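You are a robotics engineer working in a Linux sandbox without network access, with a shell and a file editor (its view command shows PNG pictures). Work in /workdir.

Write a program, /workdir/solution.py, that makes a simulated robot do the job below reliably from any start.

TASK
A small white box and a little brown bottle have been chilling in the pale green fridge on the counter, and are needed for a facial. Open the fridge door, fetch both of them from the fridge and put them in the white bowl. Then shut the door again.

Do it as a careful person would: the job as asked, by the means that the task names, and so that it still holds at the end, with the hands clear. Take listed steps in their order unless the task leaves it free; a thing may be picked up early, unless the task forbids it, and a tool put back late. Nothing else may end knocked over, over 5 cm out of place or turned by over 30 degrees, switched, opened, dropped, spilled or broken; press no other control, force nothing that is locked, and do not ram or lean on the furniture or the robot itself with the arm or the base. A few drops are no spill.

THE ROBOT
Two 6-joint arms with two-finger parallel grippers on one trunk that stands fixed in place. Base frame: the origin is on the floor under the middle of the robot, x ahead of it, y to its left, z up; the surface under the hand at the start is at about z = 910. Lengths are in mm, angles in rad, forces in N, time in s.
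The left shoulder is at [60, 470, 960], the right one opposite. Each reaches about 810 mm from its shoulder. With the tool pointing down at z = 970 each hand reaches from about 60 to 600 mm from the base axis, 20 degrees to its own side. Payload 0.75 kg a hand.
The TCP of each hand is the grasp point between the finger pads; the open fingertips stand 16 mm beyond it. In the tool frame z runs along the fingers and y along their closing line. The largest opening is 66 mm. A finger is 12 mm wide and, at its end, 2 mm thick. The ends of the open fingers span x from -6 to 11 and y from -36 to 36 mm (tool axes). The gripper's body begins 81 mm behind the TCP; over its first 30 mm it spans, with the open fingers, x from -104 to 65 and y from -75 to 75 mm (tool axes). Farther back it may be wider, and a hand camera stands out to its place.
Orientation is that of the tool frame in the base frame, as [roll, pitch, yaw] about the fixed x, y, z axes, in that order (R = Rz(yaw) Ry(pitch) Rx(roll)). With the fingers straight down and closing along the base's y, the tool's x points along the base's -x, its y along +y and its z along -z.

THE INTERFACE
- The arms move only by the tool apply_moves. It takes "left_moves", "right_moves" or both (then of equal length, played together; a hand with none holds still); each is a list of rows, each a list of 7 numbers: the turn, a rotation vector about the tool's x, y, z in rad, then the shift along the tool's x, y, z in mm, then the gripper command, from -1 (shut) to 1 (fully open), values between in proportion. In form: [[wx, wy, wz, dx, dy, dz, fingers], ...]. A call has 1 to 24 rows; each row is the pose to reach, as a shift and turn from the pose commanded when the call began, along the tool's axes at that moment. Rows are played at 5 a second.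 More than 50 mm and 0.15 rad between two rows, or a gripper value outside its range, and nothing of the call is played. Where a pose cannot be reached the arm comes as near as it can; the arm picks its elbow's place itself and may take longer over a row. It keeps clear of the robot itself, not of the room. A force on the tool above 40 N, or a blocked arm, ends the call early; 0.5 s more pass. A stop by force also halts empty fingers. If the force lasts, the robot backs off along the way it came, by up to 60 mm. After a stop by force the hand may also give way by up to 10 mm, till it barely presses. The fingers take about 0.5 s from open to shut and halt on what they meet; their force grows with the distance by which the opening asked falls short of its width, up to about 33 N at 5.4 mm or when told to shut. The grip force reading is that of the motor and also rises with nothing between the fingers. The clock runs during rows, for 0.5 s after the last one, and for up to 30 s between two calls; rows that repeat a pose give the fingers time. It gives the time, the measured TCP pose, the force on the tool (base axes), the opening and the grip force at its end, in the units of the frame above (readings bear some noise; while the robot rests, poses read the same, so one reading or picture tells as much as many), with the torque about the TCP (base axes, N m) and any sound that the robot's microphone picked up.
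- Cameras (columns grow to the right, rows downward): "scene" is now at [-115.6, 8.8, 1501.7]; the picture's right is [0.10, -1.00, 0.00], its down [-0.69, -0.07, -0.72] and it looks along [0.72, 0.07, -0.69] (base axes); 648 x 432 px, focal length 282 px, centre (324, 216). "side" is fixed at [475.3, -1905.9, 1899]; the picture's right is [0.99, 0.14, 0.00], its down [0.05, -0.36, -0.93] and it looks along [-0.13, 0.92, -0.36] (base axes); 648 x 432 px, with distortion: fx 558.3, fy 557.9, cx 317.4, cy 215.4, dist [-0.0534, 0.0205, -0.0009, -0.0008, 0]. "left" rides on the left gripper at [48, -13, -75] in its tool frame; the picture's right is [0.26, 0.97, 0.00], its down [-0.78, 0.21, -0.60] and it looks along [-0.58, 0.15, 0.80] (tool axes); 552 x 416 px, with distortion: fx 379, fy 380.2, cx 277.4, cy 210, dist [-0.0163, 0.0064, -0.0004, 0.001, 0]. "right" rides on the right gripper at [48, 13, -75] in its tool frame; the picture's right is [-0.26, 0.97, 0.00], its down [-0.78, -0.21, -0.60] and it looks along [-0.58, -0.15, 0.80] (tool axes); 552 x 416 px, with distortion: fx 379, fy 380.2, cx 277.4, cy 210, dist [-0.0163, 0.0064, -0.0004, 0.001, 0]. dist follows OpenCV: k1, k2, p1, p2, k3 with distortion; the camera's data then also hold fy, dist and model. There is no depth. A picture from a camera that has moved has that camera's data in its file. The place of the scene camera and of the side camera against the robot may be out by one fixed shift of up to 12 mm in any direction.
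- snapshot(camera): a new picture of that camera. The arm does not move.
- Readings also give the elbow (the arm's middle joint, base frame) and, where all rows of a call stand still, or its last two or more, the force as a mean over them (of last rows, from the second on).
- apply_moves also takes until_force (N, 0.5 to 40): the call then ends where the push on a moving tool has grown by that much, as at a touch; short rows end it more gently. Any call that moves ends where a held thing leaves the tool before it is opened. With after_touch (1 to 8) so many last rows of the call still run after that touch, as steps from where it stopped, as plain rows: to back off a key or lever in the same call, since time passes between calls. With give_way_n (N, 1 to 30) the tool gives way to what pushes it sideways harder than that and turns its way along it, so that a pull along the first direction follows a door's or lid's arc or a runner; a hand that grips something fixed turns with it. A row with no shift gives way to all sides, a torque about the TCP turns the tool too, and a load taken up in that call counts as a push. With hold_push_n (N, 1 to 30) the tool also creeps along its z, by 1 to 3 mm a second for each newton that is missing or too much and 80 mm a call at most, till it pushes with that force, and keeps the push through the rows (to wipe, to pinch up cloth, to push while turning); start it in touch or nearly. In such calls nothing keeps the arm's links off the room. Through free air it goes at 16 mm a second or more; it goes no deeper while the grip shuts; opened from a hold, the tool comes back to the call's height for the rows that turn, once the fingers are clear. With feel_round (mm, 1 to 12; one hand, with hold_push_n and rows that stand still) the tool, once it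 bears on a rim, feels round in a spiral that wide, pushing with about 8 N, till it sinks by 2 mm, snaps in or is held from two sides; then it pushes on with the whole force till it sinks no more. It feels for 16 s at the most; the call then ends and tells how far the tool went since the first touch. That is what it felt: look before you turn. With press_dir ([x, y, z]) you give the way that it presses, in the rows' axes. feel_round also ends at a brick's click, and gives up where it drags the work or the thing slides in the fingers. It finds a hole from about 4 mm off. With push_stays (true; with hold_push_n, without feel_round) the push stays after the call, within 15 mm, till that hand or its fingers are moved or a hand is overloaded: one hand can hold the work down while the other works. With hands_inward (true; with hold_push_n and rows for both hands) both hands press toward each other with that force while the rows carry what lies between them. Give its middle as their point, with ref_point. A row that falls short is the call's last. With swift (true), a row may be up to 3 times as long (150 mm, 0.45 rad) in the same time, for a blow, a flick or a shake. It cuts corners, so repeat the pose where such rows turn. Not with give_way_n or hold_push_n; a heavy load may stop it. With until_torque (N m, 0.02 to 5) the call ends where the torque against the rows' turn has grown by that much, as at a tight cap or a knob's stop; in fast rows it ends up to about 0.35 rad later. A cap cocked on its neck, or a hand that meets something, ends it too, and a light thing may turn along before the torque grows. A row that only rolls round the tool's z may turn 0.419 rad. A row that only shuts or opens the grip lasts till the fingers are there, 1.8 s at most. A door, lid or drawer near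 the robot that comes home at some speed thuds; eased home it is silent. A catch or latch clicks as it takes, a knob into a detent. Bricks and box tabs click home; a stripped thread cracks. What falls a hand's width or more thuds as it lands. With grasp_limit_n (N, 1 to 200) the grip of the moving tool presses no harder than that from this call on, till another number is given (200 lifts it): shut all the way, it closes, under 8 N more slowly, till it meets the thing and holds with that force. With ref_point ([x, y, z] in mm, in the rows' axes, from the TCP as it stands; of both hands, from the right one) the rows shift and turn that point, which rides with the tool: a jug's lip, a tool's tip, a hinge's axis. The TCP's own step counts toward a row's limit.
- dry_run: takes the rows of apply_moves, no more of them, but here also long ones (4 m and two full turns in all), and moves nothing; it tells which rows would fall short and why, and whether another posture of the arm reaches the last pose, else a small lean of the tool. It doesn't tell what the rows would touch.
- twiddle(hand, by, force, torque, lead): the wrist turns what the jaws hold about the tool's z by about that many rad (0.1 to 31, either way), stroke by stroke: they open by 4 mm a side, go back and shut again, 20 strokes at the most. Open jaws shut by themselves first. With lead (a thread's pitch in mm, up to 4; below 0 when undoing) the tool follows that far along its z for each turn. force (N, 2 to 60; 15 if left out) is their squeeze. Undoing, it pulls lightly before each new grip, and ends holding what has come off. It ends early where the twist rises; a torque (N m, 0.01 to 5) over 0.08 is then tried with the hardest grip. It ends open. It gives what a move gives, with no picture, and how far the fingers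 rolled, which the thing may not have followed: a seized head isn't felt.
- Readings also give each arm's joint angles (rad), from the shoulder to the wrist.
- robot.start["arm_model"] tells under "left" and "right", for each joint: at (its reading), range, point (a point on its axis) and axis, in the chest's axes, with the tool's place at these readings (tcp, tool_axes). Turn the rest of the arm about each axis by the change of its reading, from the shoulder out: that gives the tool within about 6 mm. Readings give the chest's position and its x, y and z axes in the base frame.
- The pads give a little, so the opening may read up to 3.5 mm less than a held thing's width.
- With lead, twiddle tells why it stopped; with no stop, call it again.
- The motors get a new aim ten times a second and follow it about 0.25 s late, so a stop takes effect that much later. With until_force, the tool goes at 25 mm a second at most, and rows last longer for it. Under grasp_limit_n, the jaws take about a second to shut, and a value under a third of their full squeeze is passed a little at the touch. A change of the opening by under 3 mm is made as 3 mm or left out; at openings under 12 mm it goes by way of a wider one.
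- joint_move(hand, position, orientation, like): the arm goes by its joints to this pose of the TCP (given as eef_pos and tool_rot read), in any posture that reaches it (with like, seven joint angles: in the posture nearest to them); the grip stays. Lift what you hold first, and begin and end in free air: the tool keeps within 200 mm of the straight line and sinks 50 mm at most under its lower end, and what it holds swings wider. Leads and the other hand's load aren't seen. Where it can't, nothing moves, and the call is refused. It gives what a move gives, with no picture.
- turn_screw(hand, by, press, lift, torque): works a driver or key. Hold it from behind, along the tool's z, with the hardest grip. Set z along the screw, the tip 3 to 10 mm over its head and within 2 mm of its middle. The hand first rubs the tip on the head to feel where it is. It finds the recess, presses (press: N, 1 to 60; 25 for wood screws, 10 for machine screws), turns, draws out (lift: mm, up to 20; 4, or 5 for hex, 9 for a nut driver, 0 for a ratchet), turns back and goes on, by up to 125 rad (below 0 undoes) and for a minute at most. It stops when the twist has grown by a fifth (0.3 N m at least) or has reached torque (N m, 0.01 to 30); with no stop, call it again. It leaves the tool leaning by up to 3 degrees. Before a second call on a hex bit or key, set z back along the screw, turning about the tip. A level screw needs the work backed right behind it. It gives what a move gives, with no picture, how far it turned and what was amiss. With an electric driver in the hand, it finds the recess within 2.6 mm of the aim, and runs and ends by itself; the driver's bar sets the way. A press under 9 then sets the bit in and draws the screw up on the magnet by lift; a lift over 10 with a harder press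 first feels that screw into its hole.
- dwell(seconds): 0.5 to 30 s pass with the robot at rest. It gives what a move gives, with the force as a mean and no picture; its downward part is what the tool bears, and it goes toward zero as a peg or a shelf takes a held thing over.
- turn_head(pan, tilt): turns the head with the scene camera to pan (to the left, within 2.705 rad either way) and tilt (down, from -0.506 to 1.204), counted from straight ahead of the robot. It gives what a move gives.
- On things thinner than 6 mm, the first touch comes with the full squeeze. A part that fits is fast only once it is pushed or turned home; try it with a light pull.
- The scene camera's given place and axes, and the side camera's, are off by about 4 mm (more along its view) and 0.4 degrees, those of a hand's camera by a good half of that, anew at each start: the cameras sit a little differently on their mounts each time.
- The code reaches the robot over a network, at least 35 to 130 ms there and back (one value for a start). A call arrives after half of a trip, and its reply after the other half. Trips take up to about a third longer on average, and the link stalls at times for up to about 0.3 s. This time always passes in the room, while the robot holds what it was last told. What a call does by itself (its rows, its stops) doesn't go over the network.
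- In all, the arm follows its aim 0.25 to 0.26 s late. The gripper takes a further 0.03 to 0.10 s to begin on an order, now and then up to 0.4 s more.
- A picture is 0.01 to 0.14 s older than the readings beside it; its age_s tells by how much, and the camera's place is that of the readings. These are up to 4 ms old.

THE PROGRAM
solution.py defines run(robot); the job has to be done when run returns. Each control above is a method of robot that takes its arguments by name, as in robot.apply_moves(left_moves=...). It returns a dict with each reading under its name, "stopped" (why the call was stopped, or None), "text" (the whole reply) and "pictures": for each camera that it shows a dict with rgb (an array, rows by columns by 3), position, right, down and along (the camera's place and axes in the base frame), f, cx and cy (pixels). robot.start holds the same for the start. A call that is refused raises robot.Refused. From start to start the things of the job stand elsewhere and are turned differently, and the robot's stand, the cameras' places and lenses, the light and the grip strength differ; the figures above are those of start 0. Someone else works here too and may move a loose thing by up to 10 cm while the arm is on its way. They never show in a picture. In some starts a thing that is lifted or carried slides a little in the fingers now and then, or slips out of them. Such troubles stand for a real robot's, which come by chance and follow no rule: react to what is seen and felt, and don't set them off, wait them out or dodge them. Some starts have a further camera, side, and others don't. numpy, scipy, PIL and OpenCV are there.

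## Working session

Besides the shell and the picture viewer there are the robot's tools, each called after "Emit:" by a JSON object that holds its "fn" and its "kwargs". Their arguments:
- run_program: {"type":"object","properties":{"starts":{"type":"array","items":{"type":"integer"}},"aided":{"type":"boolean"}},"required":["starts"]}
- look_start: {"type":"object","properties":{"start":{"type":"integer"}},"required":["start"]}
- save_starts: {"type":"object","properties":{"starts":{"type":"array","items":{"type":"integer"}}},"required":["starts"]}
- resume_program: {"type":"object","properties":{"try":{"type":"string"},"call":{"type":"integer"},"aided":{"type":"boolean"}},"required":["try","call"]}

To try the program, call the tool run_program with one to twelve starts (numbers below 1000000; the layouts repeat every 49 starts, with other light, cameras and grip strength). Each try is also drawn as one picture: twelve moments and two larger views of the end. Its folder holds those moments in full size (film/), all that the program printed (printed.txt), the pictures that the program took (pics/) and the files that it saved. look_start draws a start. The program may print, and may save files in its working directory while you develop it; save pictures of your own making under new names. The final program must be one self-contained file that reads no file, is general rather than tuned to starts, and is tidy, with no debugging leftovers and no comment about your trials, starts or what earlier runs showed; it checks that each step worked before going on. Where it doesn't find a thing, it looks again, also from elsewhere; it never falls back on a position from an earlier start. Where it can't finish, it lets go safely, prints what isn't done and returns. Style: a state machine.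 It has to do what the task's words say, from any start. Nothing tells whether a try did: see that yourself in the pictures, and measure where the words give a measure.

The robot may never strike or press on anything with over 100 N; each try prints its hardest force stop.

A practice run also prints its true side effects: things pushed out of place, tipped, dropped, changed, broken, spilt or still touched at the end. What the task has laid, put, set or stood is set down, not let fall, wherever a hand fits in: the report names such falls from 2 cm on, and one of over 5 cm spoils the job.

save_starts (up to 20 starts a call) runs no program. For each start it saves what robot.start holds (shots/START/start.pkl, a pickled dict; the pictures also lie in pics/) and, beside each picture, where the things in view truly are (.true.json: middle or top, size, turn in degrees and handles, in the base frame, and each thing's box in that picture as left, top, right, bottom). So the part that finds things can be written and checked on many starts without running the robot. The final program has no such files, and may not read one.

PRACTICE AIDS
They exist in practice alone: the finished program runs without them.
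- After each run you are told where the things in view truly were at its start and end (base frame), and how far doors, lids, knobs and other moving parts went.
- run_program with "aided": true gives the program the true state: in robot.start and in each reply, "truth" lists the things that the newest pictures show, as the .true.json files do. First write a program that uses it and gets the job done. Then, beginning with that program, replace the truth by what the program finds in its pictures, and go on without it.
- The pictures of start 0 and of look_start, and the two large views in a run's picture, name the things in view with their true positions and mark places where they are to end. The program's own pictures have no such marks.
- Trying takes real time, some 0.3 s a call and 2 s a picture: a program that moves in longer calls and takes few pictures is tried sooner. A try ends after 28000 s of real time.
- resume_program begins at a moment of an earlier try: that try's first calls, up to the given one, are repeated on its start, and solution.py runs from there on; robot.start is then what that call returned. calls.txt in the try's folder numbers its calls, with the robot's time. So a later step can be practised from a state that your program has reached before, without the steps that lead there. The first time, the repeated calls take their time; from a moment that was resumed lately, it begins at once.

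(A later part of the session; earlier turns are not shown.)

```bash
cd /workdir && cat src/d_job.py | head -520
```

```text
# ---------------------------------------------------------------- room for the hand

FRIDGE_BLOCKS = [((-140, 110, 0), (140, 135, 310)), ((-140, -135, 0), (140, -110, 310)),
                 ((-140, -135, 0), (140, 135, FRIDGE_FLOOR)), ((-140, -135, 285), (140, 135, 310)),
                 ((-130, -110, 186), (140, 110, 194)), ((110, -135, 0), (140, 135, 310))]
HAND_BODY = np.concatenate([grid((-20, 20), span(75, 15), (-81, -96, -111)), cuboid((40, -30, -88), (65, 30, -68)),
                            grid(np.linspace(-104, -50, 7), span(22, 22), (-90, -81)), cuboid((-111, -22, -116), (-75, 22, -96)),
                            lathe([(35, -130), (35, -165), (35, -200)], 8)])


def finger_points(opening):
    return np.array([(x * a, y * (opening / 2 + b), z) for x in (-1, 1) for y in (-1, 1)
                     for a, b, z in ((6, 2, 16), (14, 9, 0), (21, 16, -16), (28, 22, -32), (25, 28, -60))])


def gap_to_block(points, low, high):
    beyond = np.maximum(np.subtract(low, points), np.subtract(points, high))
    return (np.linalg.norm(np.maximum(beyond, 0), axis=1) + np.minimum(beyond.max(1), 0)).min()


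def gap_to_column(points, radius, low, high):
    beyond = np.c_[np.linalg.norm(points[:, :2], axis=1) - radius, np.maximum(low - points[:, 2], points[:, 2] - high)]
    return (np.linalg.norm(np.maximum(beyond, 0), axis=1) + np.minimum(beyond.max(1), 0)).min()


def height_over_bowl(points):
    """How far points, given from the bowl's foot, could sink before one meets the bowl or the counter."""
    surface = np.interp(np.linalg.norm(points[:, :2], axis=1), (42, 50, 60, 67, 73, 80), (BOWL_FLOOR, 14, 31, BOWL_HEIGHT, BOWL_HEIGHT, 0))
    return (points[:, 2] - surface).min()


# ---------------------------------------------------------------- the two things to fetch

class Item:
    """A thing to fetch. It is taken near its top, by fingers that lean toward its foot; lying, it may be taken by either end."""

    def __init__(self):
        self.pose = self.way_out = None
        self.inside, self.in_bowl = True, False
        self.false_leads = []

    @property
    def lying(self):
        return self.pose.lean > 45

    @property
    def astray(self):
        """Whether it has been moved and is neither in the bowl nor seen in the fridge."""
        return bool(self.way_out) and not self.in_bowl and not (self.pose and self.inside)

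    @property
    def opening(self):
        return WIDE if self.pose is None or self.lying else self.snug_opening

    def grip_pose(self, pose, around, lean):
        if self.lying:
            rot = tool(bearing(-pose.rot[:, 2]) + around, 90 - lean)
            return pose.at(UP * self.grip_height * (1 if abs(around) < 90 else -1)) - rot[:, 2] * 5, rot
        rot = pose.rot @ tool(around, lean, 180)
        return pose.at(UP * self.grip_height) + rot[:, 2] * self.depth, rot

    def misfit(self, around):
        """What speaks against coming from this side."""
        if not self.lying:
            return self.misfit_standing(around)
        aslant = abs((around + 90) % 180 - 90)
        return 0.15 * aslant + 100 * (aslant > 30) + self.misfit_head_down * (abs(around) > 90)

    def is_held(self, width):
        return self.widths[0] < width < self.widths[1]

    def untried(self, spots, lying):
        """Those of the spots where it hasn't been sought in vain."""
        for lead in self.false_leads:
            if (lead.lean > 45) == lying:
                spots = spots[np.linalg.norm(spots - lead.pos, axis=1) > 40]
        return spots


class Bottle(Item):
    name, hull, in_hand = 'bottle', FLASK, BOTTLE
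    radius, half_width, half_height = 15, 14.5, 46.5
    grip_height, depth, snug_opening, squeeze, widths = 20.5, 3, 46, 15, (5, 32)
    misfit_head_down = 20

    def model(self, inside, lying):
        return BOTTLE

    def least_share(self):
        return 0.33 if self.lying else 0.42

    def has_colour(self, cool, red):
        return red > 0.22

    def headings(self, step):
        return [0]

    def headings_in_hand(self, width, around):
        return [0]

    def misfit_standing(self, around):
        return 0


class Box(Item):
    name, hull, in_hand = 'box', CARTON, [('white', LID), ('paper', CARTON), ('blue', LABEL)]
    radius, half_width, half_height = 22, 16.5, 52.5
    grip_height, depth, snug_opening, squeeze, widths = 33.5, 6, WIDE, 8, (26, 51)
    misfit_head_down = 0

    def model(self, inside, lying):
        faces = [('white' if inside else 'pale', CARTON)]
        return faces + [('blue', LABEL)] if inside and not lying else faces

    def least_share(self):
        return 0.42 if self.inside else 0.65

    def has_colour(self, cool, red):
        return (cool > 0.25) & (red < -0.08)

    def headings(self, step):
        return span(48, step)

    def headings_in_hand(self, width, around):
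        return [0, 7] if width < 39 else span(16, 8) - around

    def misfit_standing(self, around):
        return 0.05 * abs((around + 45) % 90 - 45)


# ---------------------------------------------------------------- the job

AJAR, HANDOVER, DOOR_OPEN = 8.0, 28.0, 95.0
OUT_OF_PLACE = 43.0
HEAD_POSES = ((0.12, 0.7), (-0.05, 0.62), (0.35, 0.8), (0.12, 0.5))
WAITING = vec(280, 300, 1200), tool(-5, 30, 180)
LYING = [spin(a) @ turn((0, 1, 0), 90) for a in range(0, 360, 15)]


class Job:
    """The states are the methods from `survey` on; each returns the name of the next one."""

    def __init__(self, robot):
        self.robot = robot
        self.left, self.right = Arm(robot, 'left'), Arm(robot, 'right')
        self.items = [Bottle(), Box()]
        self.item = self.plan = None
        self.fridge = self.bowl = self.before = None
        self.bowl_shift = self.item_shift = self.bowl_slid = vec(0, 0, 0)
        self.askew = LEVEL
        self.angle = 0.0
        self.on_handle, self.lifted = None, False
        self.fetching = self.pulling = self.door_is_shut = True
        self.tries = Counter()

    # -- looking with the head

    def overview(self):
        view = View(self.robot.snapshot(camera='scene')['pictures']['scene'])
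        for link in self.left.links() + self.right.links():
            view.hide_black(link)
        return view

    def overviews(self):
        """The usual picture, then others with the head turned elsewhere."""
        yield self.overview()
        for pan, tilt in HEAD_POSES[1:]:
            self.robot.turn_head(pan=pan, tilt=tilt)
            view = self.overview()
            self.robot.turn_head(pan=HEAD_POSES[0][0], tilt=HEAD_POSES[0][1])
            yield view

    def see_bowl(self, view, reach=130):
        guess = self.bowl or Pose(vec(420, 230, COUNTER))
        bowl, share, score = find_on_counter(view, BOWL, guess, reach, 0)
        log('   see_bowl', bowl.pos, 'q%.2f s%.2f' % (share, score))
        if share > 0.6 and score > 0.3:
            self.bowl = bowl
        return self.bowl is bowl

    def fit_cabinet(self, view, *angles):
        """The fridge's pose and the share of its outline that agrees, leaving out the door at these angles."""
        view = view.copy()
        for angle in angles:
            view.hide(door_pose(self.fridge, angle).at(DOOR[0][1]))
        fridge, share, score = find_on_counter(view, CABINET if min(angles) > 50 else CABINET[:1], self.fridge, 50, 20)
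        log('   see_cabinet', fridge.pos, round(fridge.yaw, 1), 'q%.2f s%.2f' % (share, score))
        return fridge, share if score > 0.17 else 0

    def see_cabinet(self, view):
        fridge, share = self.fit_cabinet(view, self.angle)
        if share > (0.33 if self.angle > 50 else 0.55):
            self.fridge = fridge
        return self.fridge is fridge

    def see_door(self):
        """Measure the door's angle; the hands have to be away from it. The hinge is taken to have stayed, unless it plainly hasn't."""
        for view in self.overviews():
            guess = door_pose(self.fridge, self.angle)
            rough, _ = search(view, DOOR, guess.pos[None], [spin(a) @ guess.rot for a in span(45, 1)], spacing=4)
            door, share = fit(view, DOOR, rough, (1.5, 1.5, 0.7), (0.2, 0.2, 3), (5, 4, 3, 2.5))
            moved, moved_share, _ = find_on_counter(view, DOOR, guess, 35, 30)
            log('   see_door', door.pos, round(door.yaw, 1), 'q%.2f' % share, 'free', moved.pos, round(moved.yaw, 1), 'q%.2f' % moved_share)
            if moved_share > max(share + 0.12, 0.35):
                door, share, self.angle = moved, moved_share, moved.yaw - self.fridge.yaw
                self.see_cabinet(view)
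                self.fridge = Pose(door.pos - self.fridge.rot @ HINGE, self.fridge.rot)
            if share > 0.35:
                self.angle = door.yaw - self.fridge.yaw
                self.see_bowl(view)
                return
        raise Trouble("I can't see the door")

    def see_in_fridge(self, view, item):
        spots = item.untried(self.fridge.at(grid(np.arange(-132, 80, 4), span(96, 3), [FRIDGE_FLOOR + item.half_height])), False)
        model = item.model(True, False)
        pose, score = search(view, model, spots, [self.fridge.rot], gap=1.5, spacing=2.5)
        log('   see_in_fridge', item.name, pose.pos, 's%.2f' % score)
        item.pose, item.inside = fit(view, model, pose, (5, 5, 0.5), (0.1, 0.1, 0.1), (2, 1.5))[0] if score > 0.22 else None, True

    def see_anywhere(self, view, item, gap, shift=0):
        """Ways in which the item may be standing or lying, on the counter or the fridge's floor: merit, pose, and whether inside."""
        view.hide(self.bowl.at(BOWL[0][1]) + shift, int(gap))
        for other in self.items:
            if other is not item and other.pose:
                view.hide(other.pose.at(other.hull) + shift, int(gap))
        counter = grid(np.arange(220, 700, 4), np.arange(-320, self.bowl.pos[1] + 160, 4), [COUNTER])
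        local = self.fridge.local(counter)
        counter = counter[(np.abs(local[:, :2]) > (150, 145)).any(1) & (local[:, 0] > COUNTER_EDGE - 20) & (local[:, 0] < 0)]
        floor = self.fridge.at(grid(np.arange(-136, 80, 4), span(96, 4), [FRIDGE_FLOOR]))
        leads = []
        for inside, surface in ((False, counter), (True, floor)):
            for lying, height, turns in ((True, item.half_width, LYING), (False, item.half_height, [spin(a) for a in item.headings(15)])):
                spots, model = item.untried(surface + UP * height, lying) + shift, item.model(inside, lying)
                spots = spots[view.shows(spots)]
                if len(spots):
                    pose, score = search(view, model, spots, turns, gap, 2 * gap)
                    share = fit(view, model, pose, (6, 6, 4), (4, 4, 6), (1.5 * gap, gap, max(1.5, gap / 2)))[1]
                    log('   see_anywhere', item.name, inside, lying, len(spots), pose.pos, pose.rot[:, 2], 's%.2f q%.2f' % (score, share))
                    leads.append((min(share, 2 * score) + 0.05 * lying, pose.moved(-shift), inside))
        return sorted((lead for lead in leads if lead[0] > 0.55), key=lambda lead: -lead[0])

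    # -- the door

    def bowl_in_way(self):
        """How far the bowl reaches into the door's sweep."""
        from_hinge = self.fridge.local(self.bowl.pos) - HINGE
        return DOOR_SWEEP + BOWL_RADIUS + 2 - np.hypot(*from_hinge[:2]) if from_hinge[0] < 20 else 0

    @property
    def outward(self):
        """The way to pull the shut door: a little toward the handle's side, so that the fridge doesn't turn."""
        return spin(-12) @ -self.fridge.rot[:, 0]

    def handle(self, angle):
        door = door_pose(self.fridge, angle)
        return Pose(door.at(BAR), door.rot)

    def door_grip(self, arm, angle):
        """The hand's pose on the handle at this angle of the door.

        To pull, the left hand comes from the side and has a finger behind the bar, which would slip out of a straight pinch.
        To push, it comes from the front and higher up, clear of the filled bowl.
        """
        if arm is self.right:
            heading, pitch = next((pair for pair in ((20, 20), (25, 15), (30, 12), (35, 8))
                                   if arm.stretch(self.handle(0).pos, tool(*pair)) < 577), (40, 5))
            rot, up, depth = tool(heading + (85 - heading) * angle / DOOR_OPEN, pitch + (38 - pitch) * min(1, angle / 40)), -5, -1
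        elif self.pulling:
            rot, up, depth = tool(self.fridge.yaw - 58 + 0.65 * angle, 30 + 0.18 * angle), 0, 3
        else:
            rot, up, depth = tool(self.fridge.yaw - 8 + 0.7 * angle, 15), 10, -1
        return self.handle(angle).pos + arm.shift + UP * up + rot[:, 2] * depth, rot

    def sight_handle(self, arm):
        """Learn where the handle is in this arm's readings: how far off from a distance, then how far aside and up from close by."""
        handle = self.handle(self.angle)
        model, enough = (HANDLE_FROM_SIDE, 0.65) if arm is self.left and self.pulling else (HANDLE, 0.45)
        rot = self.door_grip(arm, self.angle)[1]
        ahead, level_view = unit(flat(rot[:, 2])), tool(bearing(rot[:, 2]), 36)
        for back in (230, 200, 170, 140):
            spot = handle.pos + flat(arm.shift) - ahead * back + UP * 10
            log('   far look', back, 'leeway %.0f' % arm.leeway(spot, level_view))
            if arm.leeway(spot, level_view) < 0 and back > 140:
                continue
            arm.move(spot, level_view, step=45, opening=WIDE, rest=1)
            seen, share = find_handle(arm.look(), model, handle.moved(flat(arm.shift)), 32, 60)
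            log('   handle far', seen.pos - handle.pos, 'q%.2f' % share)
            if share > enough:
                arm.shift = flat(seen.pos - handle.pos)
                break
        else:
            raise Trouble("I can't see the handle")
        for back, reach in ((100, 36), (60, 12)):
            pos, rot = self.door_grip(arm, self.angle)
            arm.move(pos - rot[:, 2] * back, rot, rest=1)
            arm.settle()
            view, guess = arm.look(), handle.moved(arm.shift)
            seen, share = find_handle(view, model, guess, 0, reach)
            if share > enough - 0.05:
                aside = np.cross(UP, unit(flat(seen.pos - view.pos)))
                arm.shift = flat(arm.shift) + aside * (aside @ (seen.pos - guess.pos)) + UP * np.clip(0.8 * (seen.pos - handle.pos)[2], -15, 15)
            log('   handle near', seen.pos - handle.pos, 'q%.2f' % share, 'shift', arm.shift)

    def take_handle(self, arm):
        """Grip the handle, and fit the hand's arc to where the fingers have come to rest."""
        fresh = self.on_handle is not arm
        if not fresh and arm.opening == 0:
            return self.check_handle(arm)
        if fresh:
            self.leave_handle()
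            arm.park()
            self.sight_handle(arm)
            pos, rot = self.door_grip(arm, self.angle)
            from_side = arm is self.left and self.pulling
            pos = pos - self.handle(self.angle).rot[:, 0] * 2.5 * from_side
            arm.move(pos - rot[:, 2] * 25, step=20, opening=27 if from_side else 30, rest=1)
            arm.settle()
            self.on_handle = arm
            arm.try_follow([(pos, rot)], step=12)
        arm.grip(0, grasp_limit_n=200)
        self.check_handle(arm)
        axes = self.handle(self.angle).rot
        miss = flat(arm.pos - self.door_grip(arm, self.angle)[0]) @ axes
        if not fresh:
            self.angle -= np.degrees(miss[0] / BAR[1])
        arm.shift, arm.lead = arm.shift + axes @ (miss * (fresh, 1, 0)), UP * arm.lead[2]
        log('   anchor', miss, 'shift', arm.shift, 'angle %.1f' % self.angle)

    def check_handle(self, arm):
        if not 5 < arm.width < 16:
            raise Trouble('the handle is not between the fingers')

    def leave_handle(self):
        arm, self.on_handle = self.on_handle, None
        if arm:
            arm.relax()
            arm.grip(32)
            clear = arm.goal - arm.goal_rot[:, 2] * 90 + UP * 20
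            out = flat(clear - arm.shoulder)
            drawn_in = clear - unit(out) * max(0, np.linalg.norm(out) - 470) + UP * 50
            arm.try_follow([(pos, arm.goal_rot) for pos in (arm.goal - arm.goal_rot[:, 2] * 35, clear, drawn_in)], step=20)
            arm.park()

    def soft_way(self, arm):
        """The part of a pull on the shut door that lies across the arm, where the arm is a soft spring."""
        across = unit(np.cross(UP, arm.pos - arm.shoulder))
        return across * (across @ self.outward)

    def draw_steadily(self, arm):
        """Raise the pull on the handle till the door comes.

        The arm is stiff along its length and soft across it, so each of the two parts of the pull is raised in its own way.
        """
        start, out = arm.pos.copy(), -self.fridge.rot[:, 0]
        pos, rot = self.door_grip(arm, self.angle)
        inward = unit(flat(arm.shoulder - pos))
        across = np.cross(inward, UP)
        draw, swivel = 2.0, 0.0
        for k in range(20):
            arm.try_follow([arm.swivelled(pos + inward * draw, rot, swivel)])
            log('   advance %.1f R %.1f T %.1f draw %.1f swivel %.1f' % ((arm.pos - start) @ out, -arm.force @ inward, -arm.force @ across, draw, swivel))
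            if (arm.pos - start) @ out > 10 + abs(swivel):
                break
            pull, wish = -arm.force @ inward, min(20 + 1.4 * k, np.sqrt(max(0, 35 ** 2 - (arm.force @ across) ** 2)))
            draw += -1.5 if arm.stopped else np.clip((wish - pull) / 6, -1.5, 2.5)
            if pull > wish - 9:
                swivel += 0.45 * self.soft_way(arm) @ across
        for angle, part in ((4, 0.5), (6, 0.2)):
            arm.try_follow([arm.swivelled(*self.door_grip(arm, angle), swivel * part)], step=8)

    def tug(self, arm):
        """Give the handle a short, brisk pull, which the fridge's own mass resists."""
        pos, rot = self.door_grip(arm, self.angle)
        arm.try_follow([(pos + self.outward * (32 + 4 * self.tries['catch']), rot)], step=48)

    def unlatch(self, arm):
        """Pull the door off its catch, and see that the fridge itself has stayed put."""
        start = arm.pos.copy()
        before, share_before = self.fit_cabinet(self.overview(), 0, AJAR)
        (self.tug if self.tries['catch'] else self.draw_steadily)(arm)
        self.tries['catch'] += 1
        arm.try_follow([self.door_grip(arm, AJAR)], step=8)
        self.check_handle(arm)
        view = self.overview()
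        after, share_after = self.fit_cabinet(view, 0, AJAR)
        self.see_bowl(view)
        self.angle = AJAR
        slid = min(share_before, share_after) > 0.45 and np.linalg.norm(after.pos - before.pos) > 10
        log('   slid %.1f' % np.linalg.norm(after.pos - before.pos), 'came %.1f' % ((start - arm.pos) @ self.fridge.rot[:, 0]))
        if slid or (start - arm.pos) @ self.fridge.rot[:, 0] < 15:
            self.swing(arm, 0)
            raise Trouble('the door sticks')

    def swing(self, arm, angle):
        while abs(angle - self.angle) > 0.1:
            end = self.angle + np.clip(angle - self.angle, -32, 32)
            arm.follow([self.door_grip(arm, a) for a in np.linspace(self.angle, end, 9)[1:]], step=25)
            self.angle = end
            self.check_handle(arm)

    def press_home(self, arm):
        """Ease the door on till its catch clicks, or till something holds the hand back."""
        soft = self.soft_way(arm)
        for k in range(13):
            if arm.heard_click or np.linalg.norm(flat(arm.pos - arm.goal)) > 32:
                break
            pos, rot = self.door_grip(arm, max(4.5 - 1.2 * k, -5))
            if not arm.try_follow([(pos - soft * 5 * max(0, k - 2), rot)]):
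                break
        self.angle = 0.0

    # -- the items

    def wanted(self):
        return [item for item in self.items if self.fetching and not item.in_bowl and self.tries[item.name] < 7]

    def filled(self):
        return any(item.in_bowl for item in self.items)

    def holding(self):
        return self.item is not None and self.left.opening == 0 and self.item.is_held(self.left.width)

    def room(self, pos, rot, item):
        """How far the left hand at this pose stays from everything but the item and what it rests on."""
        fingers = Pose(pos, rot).at(finger_points(item.opening))
        fingers[:, 2] += 14 * item.lying * (fingers[:, 2] < item.pose.pos[2] + 5)
        points = np.r_[fingers, Pose(pos, rot).at(HAND_BODY)]
        local = self.fridge.local(points)
        gaps = [gap_to_block(local, *block) for block in FRIDGE_BLOCKS]
        gaps += [gap_to_block(door_pose(self.fridge, self.angle).local(points), (0, 0, 0), (26, 267, 310)),
                 gap_to_column(self.bowl.local(points), BOWL_RADIUS, 0, BOWL_HEIGHT), points[:, 2].min() - COUNTER]
        gaps += [gap_to_column(other.pose.local(points), other.radius, -other.half_height, other.half_height)
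                 for other in self.items if other is not item and other.pose]
        return min(gaps)

    def plan_grip(self, item):
        """The best way to take the item: its merit, the margin it leaves, and the fingers' way round it and lean."""
        def rated(around, lean):
            pos, rot = item.grip_pose(item.pose, around, lean)
            reach = min(self.left.leeway(pos + self.item_shift - rot[:, 2] * back, rot) for back in (0, 40 * (not item.inside)))
            if reach < -10 or item.misfit(around) > 99:
                return -100, -100
            room = min(self.room(pos - rot[:, 2] * back, rot, item) + back / 20 for back in (0, 20, 40, 70))
            margin = min(reach, 16, room if item.inside else room - 8)
            over_counter = BOWL_FLOOR + item.half_height + item.grip_height + (HAND_BODY @ tool(0, lean, 180)[2]).min()
            cramped = 1.5 * max(0, 3 - margin) + 0.4 * max(0, 22 - over_counter)
            return margin - cramped - item.misfit(around) - 0.03 * abs(lean - 20), margin

        leans = np.r_[np.arange(7.5, 35, 2.5), np.arange(35, 76, 5)]
        return max((*rated(around, lean), around, lean) for around in range(-180, 180, 5) for lean in leans)

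    def over_bowl(self, lean):
        """The hand's axes over the bowl, and the level way in which its fingers point."""
        heading = bearing(self.bowl.pos - self.left.shoulder) + 25
        return tool(heading, lean, 180), spin(heading)[:, 0]

    def spot_bowl(self, view):
        """Learn from the left hand's picture where the bowl is in that hand's readings, and how the hand is askew."""
        arm, rim = self.left, self.bowl.moved(UP * BOWL_HEIGHT)
        seen, share = find_near(view, RIM, rim.moved(self.bowl_shift), 45)
        if share > 0.6:
            self.bowl_shift, self.askew = arm.pos + (seen.pos - arm.pos) @ seen.rot - rim.pos, seen.rot
        log('   spot_bowl', self.bowl_shift, Rotation.from_matrix(seen.rot).as_rotvec() * 57.3, 'q%.2f' % share)
        return seen if share > 0.6 else None

    def look_at(self, target, pitch, distance):
        arm = self.left
        rot = tool(bearing(target - arm.shoulder) + 25, pitch, 180)
        arm.move(arm.vantage(target + self.bowl_shift, rot, distance), rot, step=45, opening=WIDE, rest=1)
        return arm.look()

    def sight_item(self, view, guess, inside, reach, headings=(0, -12, 12)):
        """The item's pose in a picture from the left hand, and the share of its outline that agrees."""
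        item, lying = self.item, guess.lean > 45
        return find_near(view, item.model(inside, lying), guess, reach, headings if lying else (0,), 10 if lying or item.hull is CARTON else 0.1)

    def sight_bowl(self):
        """Look into the bowl with the empty hand. Gives the picture and the rim's pose in it."""
        arm = self.left
        rot, ahead = self.over_bowl(25)
        for back, up in ((45, 160), (70, 200), (20, 240)):
            arm.move(self.bowl.pos + self.bowl_shift - ahead * back + UP * up, rot, step=40, opening=WIDE, rest=1)
            self.see_bowl(self.overview())
            view = arm.look()
            rim = self.spot_bowl(view)
            if rim:
                return view, rim
        raise Trouble("the hand's camera doesn't show the bowl")

    def slide_bowl(self, way, distance):
        """Slide the bowl with the shut fingers: from within while it is empty, else from outside. Leaves off if it is moved meanwhile."""
        arm, origin = self.left, self.bowl.pos
        rot = tool(bearing(way) % 180 - 90, 85)
        arm.park()
        for height in (230, 290):
            arm.move(arm.vantage(origin + UP * BOWL_HEIGHT, rot, height), rot, step=45, opening=WIDE, rest=1)
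            if self.spot_bowl(arm.look()):
                break
        else:
            raise Trouble("the hand's camera doesn't show the bowl")
        start = origin + self.bowl_shift + UP * BOWL_HEIGHT + way * (-92 if self.filled() else 42)
        arm.follow([(start + UP * 100, rot), (start + UP * 35, rot)], opening=0, rest=1)
        if self.see_bowl(self.overview()) and np.linalg.norm(self.bowl.pos - origin) < 12:
            arm.move(start, step=20, rest=1)
            arm.settle()
            arm.lead = arm.lead + UP * 8
            rest = distance
            for _ in range(4):
                arm.move(arm.goal + way * rest, step=6, rest=1)
                seen = self.see_bowl(self.overview())
                rest = distance - (self.bowl.pos - origin) @ way
                if not (seen and 2.5 < rest < 35):
                    break
            went = self.bowl.pos - origin
            pushed = way * np.clip(went @ way, 0, distance)
            self.bowl_slid = self.bowl_slid + (went if np.linalg.norm(went - pushed) < 30 else pushed)
            log('   bowl slid', self.bowl_slid)
        arm.follow([(arm.goal - way * 15, rot), (arm.goal - way * 15 + UP * 120, rot)], step=25)
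```

```bash
cd /workdir && sed -n 520,870p src/d_job.py
```

```text
        arm.follow([(arm.goal - way * 15, rot), (arm.goal - way * 15 + UP * 120, rot)], step=25)
        arm.park()
        if not any(self.see_bowl(view) for view in self.overviews()):
            raise Trouble("I can't see the bowl")

    def bowl_holds(self, item):
        view, rim = self.sight_bowl()
        colours = view.colour[view.silhouette(rim.at(RIM[0][1] * (0.94, 0.94, 1))) > view.hidden]
        r, g, b = (colours - np.median(colours, axis=0)).T
        log('   marks', item.name, item.has_colour(b - r, r - g).sum())
        return item.has_colour(b - r, r - g).sum() > 150

    def carry(self, poses, step):
        """Like following the poses, but on after a slide in the fingers, or a stop by the friction that a stretched arm reads as force."""
        arm = self.left
        for pose in poses:
            for _ in range(12 if arm.stretch(arm.pos, arm.rot) > 570 else 3):
                arrived = arm.try_follow([pose], step=step)
                if not self.item.is_held(arm.width):
                    raise Trouble(f'the {self.item.name} slipped out of the fingers')
                if arrived:
                    break
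            else:
                raise Trouble(f'the left arm was held up: {arm.stopped or "out of reach"}')

    def see_held(self, view):
        """The held item's pose in the hand's axes; it may have slid or swung in the fingers."""
        arm, item, (around, lean) = self.left, self.item, self.plan
        hand, upright = Pose(arm.pos, arm.rot), arm.rot @ tool(0, lean, 180).T
        model = [(name, part - UP * item.grip_height) for name, part in item.in_hand]
        turns = [arm.rot @ tool(0, lean + a, 180).T @ spin(b) for a in sorted(span(70, 7), key=abs) if -25 < lean + a < 95
                 for b in item.headings_in_hand(arm.width, around)]
        between_pads = hand.at(grid(np.arange(-18, 28, 3), span(3, 3), np.arange(-18, 28, 3)))
        seen, share = best_fit(view, model, between_pads, turns, 9, 4, (4, 4, 4))
        log('   held', arm.rot.T @ (seen.pos - arm.pos), Rotation.from_matrix(upright.T @ seen.rot).as_euler('zyx', degrees=True), 'q%.2f' % share)
        if share < 0.38:
            seen = Pose(arm.pos - arm.rot[:, 2] * item.depth, upright)
        view.hide(seen.at(item.hull - UP * item.grip_height), 12)
        return Pose(hand.local(seen.at(-UP * item.grip_height)), arm.rot.T @ seen.rot)

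    def plan_rest(self, held, offset):
        """How to rest the held item this far beyond the bowl's middle, as upright as the hand has room for.

        Gives the fingers' lean, the hand's place and the item's pose, both from the bowl's foot.
        """
        item, plans = self.item, []
        hand = np.r_[finger_points(self.left.width), HAND_BODY]
        for lean in np.arange(13, 80, 1.5):
            rot, ahead = self.over_bowl(lean)
            rot = self.askew.T @ rot
            pose = Pose(vec(0, 0, 0), rot @ held.rot)
            pose = pose.moved(ahead * offset * np.clip(1.3 - pose.lean / 30, 0, 1))
            pose = pose.moved(-UP * height_over_bowl(pose.at(item.hull)))
            pos = pose.pos - rot @ held.pos
            plans.append((min(height_over_bowl(Pose(pos, rot).at(hand)), 6) - 0.2 * pose.lean, lean, pos, pose))
        log('   rest', *[(round(p[0], 1), p[1], p[2], round(p[3].lean)) for p in [max(plans, key=lambda plan: plan[0])]])
        return max(plans, key=lambda plan: plan[0])[1:]

    def withdraw(self):
        """Back the left hand out the way it came, and up."""
        arm = self.left
        if arm.pos[2] < WAITING[0][2] - 40:
            back = arm.goal - arm.goal_rot[:, 2] * 90
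            if np.hypot(*arm.wrist(back, arm.goal_rot)[:2]) < 170:
                back = arm.goal
            arm.try_follow([(back + UP * 15, arm.goal_rot), (flat(back) + UP * max(back[2] + 15, COUNTER + 230), arm.goal_rot)])
        if np.linalg.norm(arm.pos - WAITING[0]) > 150:
            arm.try_follow([((arm.goal + WAITING[0] * 2) / 3, arm.goal_rot)], step=45)
        arm.travel(*WAITING)

    # -- states

    def survey(self):
        self.left.park()
        self.right.park()
        self.robot.turn_head(pan=HEAD_POSES[0][0], tilt=HEAD_POSES[0][1])
        for view in self.overviews():
            rough, _, _ = find_on_counter(view, SHUT_FRIDGE, Pose(vec(670, -50, COUNTER)), 260, 0)
            fridge, share, score = find_on_counter(view, SHUT_FRIDGE, rough, 28, 20)
            log('   fridge', fridge.pos, round(fridge.yaw, 1), 'q%.2f s%.2f' % (share, score))
            if share > 0.35 and self.see_bowl(view, 300):
                self.fridge = fridge
                self.left.travel(*WAITING)
                self.sight_bowl()
                self.left.shift = self.item_shift = self.bowl_shift
                self.withdraw()
                return 'clear_way'
        raise Trouble("I can't see the fridge and the bowl")

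    def clear_way(self):
        """Slide the bowl out of the door's sweep, no farther than is needed."""
        for _ in range(5):
            log('   lack %.1f' % self.bowl_in_way())
            if self.bowl_in_way() <= (1 if self.door_is_shut else 8):
                return 'open_door' if self.wanted() else 'shut_door'
            self.slide_bowl(unit(flat(self.bowl.pos - self.fridge.at(HINGE))), self.bowl_in_way() + 3)
        raise Trouble("the bowl stays in the door's way")

    def open_door(self):
        """The left hand draws the door off its catch; the right one swings it wide and stays by the handle."""
        self.pulling = True
        if self.angle < 6:
            self.angle = 0.0
            self.take_handle(self.left)
            self.unlatch(self.left)
        self.door_is_shut = False
        if self.bowl_in_way() > 8:
            raise Trouble("the bowl is in the door's way")
        if self.angle < HANDOVER - 10:
            self.take_handle(self.left)
            self.swing(self.left, HANDOVER)
            self.leave_handle()
            self.see_door()
            if self.angle < HANDOVER - 10:
                raise Trouble('the door has not come along')
            return 'clear_way'
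        if self.angle < DOOR_OPEN - 12:
            self.take_handle(self.right)
            self.swing(self.right, DOOR_OPEN)
            self.right.grip(26)
        return 'find_item'

    def find_item(self):
        self.left.grip(max(self.left.opening, self.item.opening) if self.item else WIDE)
        self.withdraw()
        view = next((view for view in self.overviews() if self.see_bowl(view) and self.see_cabinet(view)), None)
        if not view:
            raise Trouble("I can't see the bowl and the open fridge")
        self.before = self.before or view
        if self.bowl_in_way() > 8 and not self.filled() and self.tries['bowl'] < 2:
            self.tries['bowl'] += 1
            return 'clear_way'
        wanted = self.wanted()
        if not wanted:
            return 'give_up' if any(item.astray for item in self.items) else 'clear_way'
        for item in wanted:
            self.see_in_fridge(view, item)
        item = self.item = wanted[0]
        self.tries[item.name] += 1
        return 'pick' if item.pose else 'search'

    def search(self):
        """Look for an item that isn't standing in the fridge: in the bowl, from the head, then from close by."""
        item = self.item
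        if item.way_out and self.bowl_holds(item):
            item.in_bowl = True
            return 'find_item'
        self.withdraw()
        view = self.overview()
        view.hide_unchanged(self.before)
        leads = self.see_anywhere(view, item, 1.5)
        front = self.fridge.at((-260, 20, 0))
        for target, pitch in ((self.fridge.at((-130, 0, FRIDGE_FLOOR)), 15), (front, 35), ((front + self.bowl.pos) / 2, 35), (self.bowl.pos, 35)):
            leads = leads or self.see_anywhere(self.look_at(target, pitch, 340), item, 5, self.bowl_shift)
        if not leads:
            item.false_leads.clear()
            raise Trouble(f"I can't find the {item.name}")
        if len(leads) > 1:
            view = self.look_at(leads[0][1].pos, 25, 320)
            leads = [(merit + self.sight_item(view, pose.moved(self.bowl_shift), inside, 50)[1], pose, inside) for merit, pose, inside in leads]
            log('   votes', [(round(m, 2), p.pos, round(p.lean), i) for m, p, i in leads])
        _, item.pose, item.inside = max(leads, key=lambda lead: lead[0])
        self.withdraw()
        return 'pick'

    def pick(self):
        arm, item = self.left, self.item
        merit, margin, around, lean = self.plan_grip(item)
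        self.plan = around, lean
        guess = item.pose.moved(self.item_shift)
        pos, rot = item.grip_pose(guess, around, lean)
        log('   plan', item.name, 'merit %.1f' % merit, around, lean, 'room %.0f' % self.room(pos - self.item_shift, rot, item), 'stretch %.0f' % arm.stretch(pos, rot))
        item.false_leads.append(item.pose)
        if margin < -12:
            raise Trouble(f'the hand has no room to take the {item.name}')
        if np.abs(arm.joints(pos, rot) - arm.angles)[6] > 1.2:
            arm.travel(WAITING[0] + vec(60, -60, -40), rot)
        lookout = pos - rot[:, 2] * 100 + rot[:, 0] * 20 * item.lying
        arm.follow([(pos - rot[:, 2] * 130 + UP * 30, rot), (lookout, rot)], step=45, opening=WIDE, rest=1)
        for reach, back, opening in ((45, 55, WIDE), (15, 25, item.opening), (10, 0, item.opening)):
            arm.settle()
            guess, share = self.sight_item(arm.look(), guess, item.inside, reach)
            log('   item', guess.pos - item.pose.pos, Rotation.from_matrix(guess.rot @ item.pose.rot.T).as_rotvec() * 57.3, 'q%.2f' % share)
            if share < item.least_share():
                raise Trouble(f"the {item.name} isn't where it seemed to be")
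            pos, turned = item.grip_pose(guess, around, lean)
            rot = turned if item.lying else rot
            arm.move(pos - rot[:, 2] * back, rot, step=20, opening=opening, rest=1)
        item.false_leads.clear()
        if not item.lying:
            arm.settle()
            self.item_shift = guess.pos - item.pose.pos
        arm.grip(0, grasp_limit_n=item.squeeze)
        if not item.is_held(arm.width):
            raise Trouble(f'the fingers missed the {item.name}')
        steps = ((0, 0), (30, 3), (42, 25), (70, 100)) if item.inside else ((0, 0), (30, 3), (120, 15))
        item.way_out = [(pos + UP * up - flat(rot[:, 2]) * back, rot) for up, back in steps]
        self.lifted = False
        return 'lift'

    def lift(self):
        if not self.lifted:
            self.carry(self.item.way_out[1:2], 15)
            self.left.settle(20, 1)
            self.lifted = True
        self.carry(self.item.way_out[2:], 15)
        return 'place'

    def place(self):
        """Stand the first item in the bowl's far half and the second in its near half."""
        arm, item = self.left, self.item
        first = not self.filled()
        clearance = UP * (80 if first else 115)
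        if item.lying or not item.inside or self.tries['place']:
            self.withdraw()
        rot, ahead = self.over_bowl(self.plan[1])
        back = np.clip(self.fridge.local(self.bowl.pos)[0] - COUNTER_EDGE - 25, 40, 110)
        hover = self.bowl.pos + self.bowl_shift - ahead * back + UP * (item.half_height + item.grip_height) + clearance
        self.carry([(flat(arm.goal) + UP * hover[2], arm.goal_rot), (hover, rot)], 35)
        for _ in range(5):
            if not any(self.see_bowl(view) for view in self.overviews()):
                raise Trouble("I can't see the bowl")
            view = arm.look(False)
            held = self.see_held(view)
            view.hide_fingers(arm.pos, arm.rot, arm.width)
            if item.hull is FLASK:
                self.spot_bowl(view)
            lean, pos, at_rest = self.plan_rest(held, (38 - item.radius) * (1 if first else -1))
            rot, ahead = self.over_bowl(lean)
            target = self.bowl.pos + self.bowl_shift + pos
            if np.linalg.norm(flat(target - arm.goal)) < 20:
                break
            self.carry([(target - ahead * 8 + clearance, rot)], 25)
        else:
            raise Trouble("the bowl doesn't stay put")
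        self.carry([(target - ahead * 3 + UP * 22, rot)], 15)
        arm.settle()
        if np.linalg.norm(arm.pos - arm.goal) > 20:
            self.carry([(target + clearance, rot)], 25)
            raise Trouble("the hand doesn't get to the bowl")
        self.carry([(target - UP * 3, rot)], 6)
        arm.grip(arm.width + 16)
        arm.move(arm.goal - rot[:, 2] * 35 + UP * 25, step=15)
        item.pose, item.inside = at_rest.moved(self.bowl.pos), False
        item.in_bowl = self.bowl_holds(item)
        if not item.in_bowl:
            raise Trouble(f"I don't see the {item.name} in the bowl")
        return 'find_item'

    def put_back(self):
        """Set the item down where it was taken."""
        way_in = self.item.way_out[::-1]
        self.withdraw()
        self.left.travel(WAITING[0] + vec(60, -60, -40), way_in[0][1])
        self.carry(way_in, 15)
        return 'find_item'

    def shut_door(self):
        """The right hand shuts the door; where the shut door is far for it, the left one does the last part."""
        self.left.park()
        arm, self.pulling = self.right, False
        if arm.stretch(self.handle(0).pos, tool(20, 20)) > 562:
            if self.angle > HANDOVER + 8:
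                self.take_handle(arm)
                self.swing(arm, HANDOVER)
                self.leave_handle()
                self.see_door()
            arm = self.left
        arm.heard_click = False
        self.take_handle(arm)
        self.swing(arm, min(self.angle, 6))
        self.press_home(arm)
        self.leave_handle()
        self.see_door()
        log('   shut? click', arm.heard_click, 'angle %.1f' % self.angle)
        self.door_is_shut = arm.heard_click and self.angle < 6
        if not self.door_is_shut:
            self.tries['shut_door'] += 1
            raise Trouble('the door has not clicked shut')
        return 'return_bowl'

    def return_bowl(self):
        """Slide the bowl back if it had to go far for the door."""
        for _ in range(4):
            distance = np.linalg.norm(self.bowl_slid)
            if distance > OUT_OF_PLACE:
                self.slide_bowl(-self.bowl_slid / distance, distance - 20)
        return 'finish'

    def regain_door(self):
        self.leave_handle()
        self.left.park()
        self.right.park()
        self.see_door()
        return 'return_bowl' if self.angle < 1.5 and not self.wanted() else 'clear_way'

    def give_up(self):
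        arm = self.left
        self.leave_handle()
        if self.holding():
            arm.try_follow([(flat(arm.pos) + UP * (COUNTER + 10), arm.rot)], step=10, until_force=25)
            arm.grip(self.item.opening)
            self.withdraw()
        arm.park()
        self.right.park()
        return 'finish'

    def finish(self):
        undone = [f'the {item.name} is not in the bowl' for item in self.items if not item.in_bowl]
        if not self.door_is_shut:
            undone.append('the door may not be shut')
        if np.linalg.norm(self.bowl_slid) > OUT_OF_PLACE:
            undone.append('the bowl is not back in its place')
        print('Not done: ' + '; '.join(undone) if undone else 'Both are in the bowl and the door is shut.')
        return None

    def after_trouble(self, state):
        """The state to go on with after this one has failed."""
        self.tries[state] += 1
        again = self.tries[state] < 4
        if state == 'give_up':
            return 'finish'
        if state == 'survey':
            return 'survey' if self.tries[state] < 2 else 'give_up'
        if state in ('lift', 'place', 'put_back') and self.holding():
            return state if again else 'give_up' if state == 'put_back' else 'put_back'
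        if state in ('search', 'pick', 'lift', 'place', 'put_back'):
            return 'find_item'
        if not again and self.wanted():
            self.fetching = False
            return 'regain_door'
        return 'regain_door' if again else 'give_up'


def run(robot):
    job = Job(robot)
    state = 'survey'
    while state:
        log('== ' + state)
        try:
            state = getattr(job, state)()
        except (Trouble, robot.Refused) as trouble:
            print(f'{state}: {trouble}')
            log('!! %s: %s' % (state, trouble))
            state = job.after_trouble(state)
```

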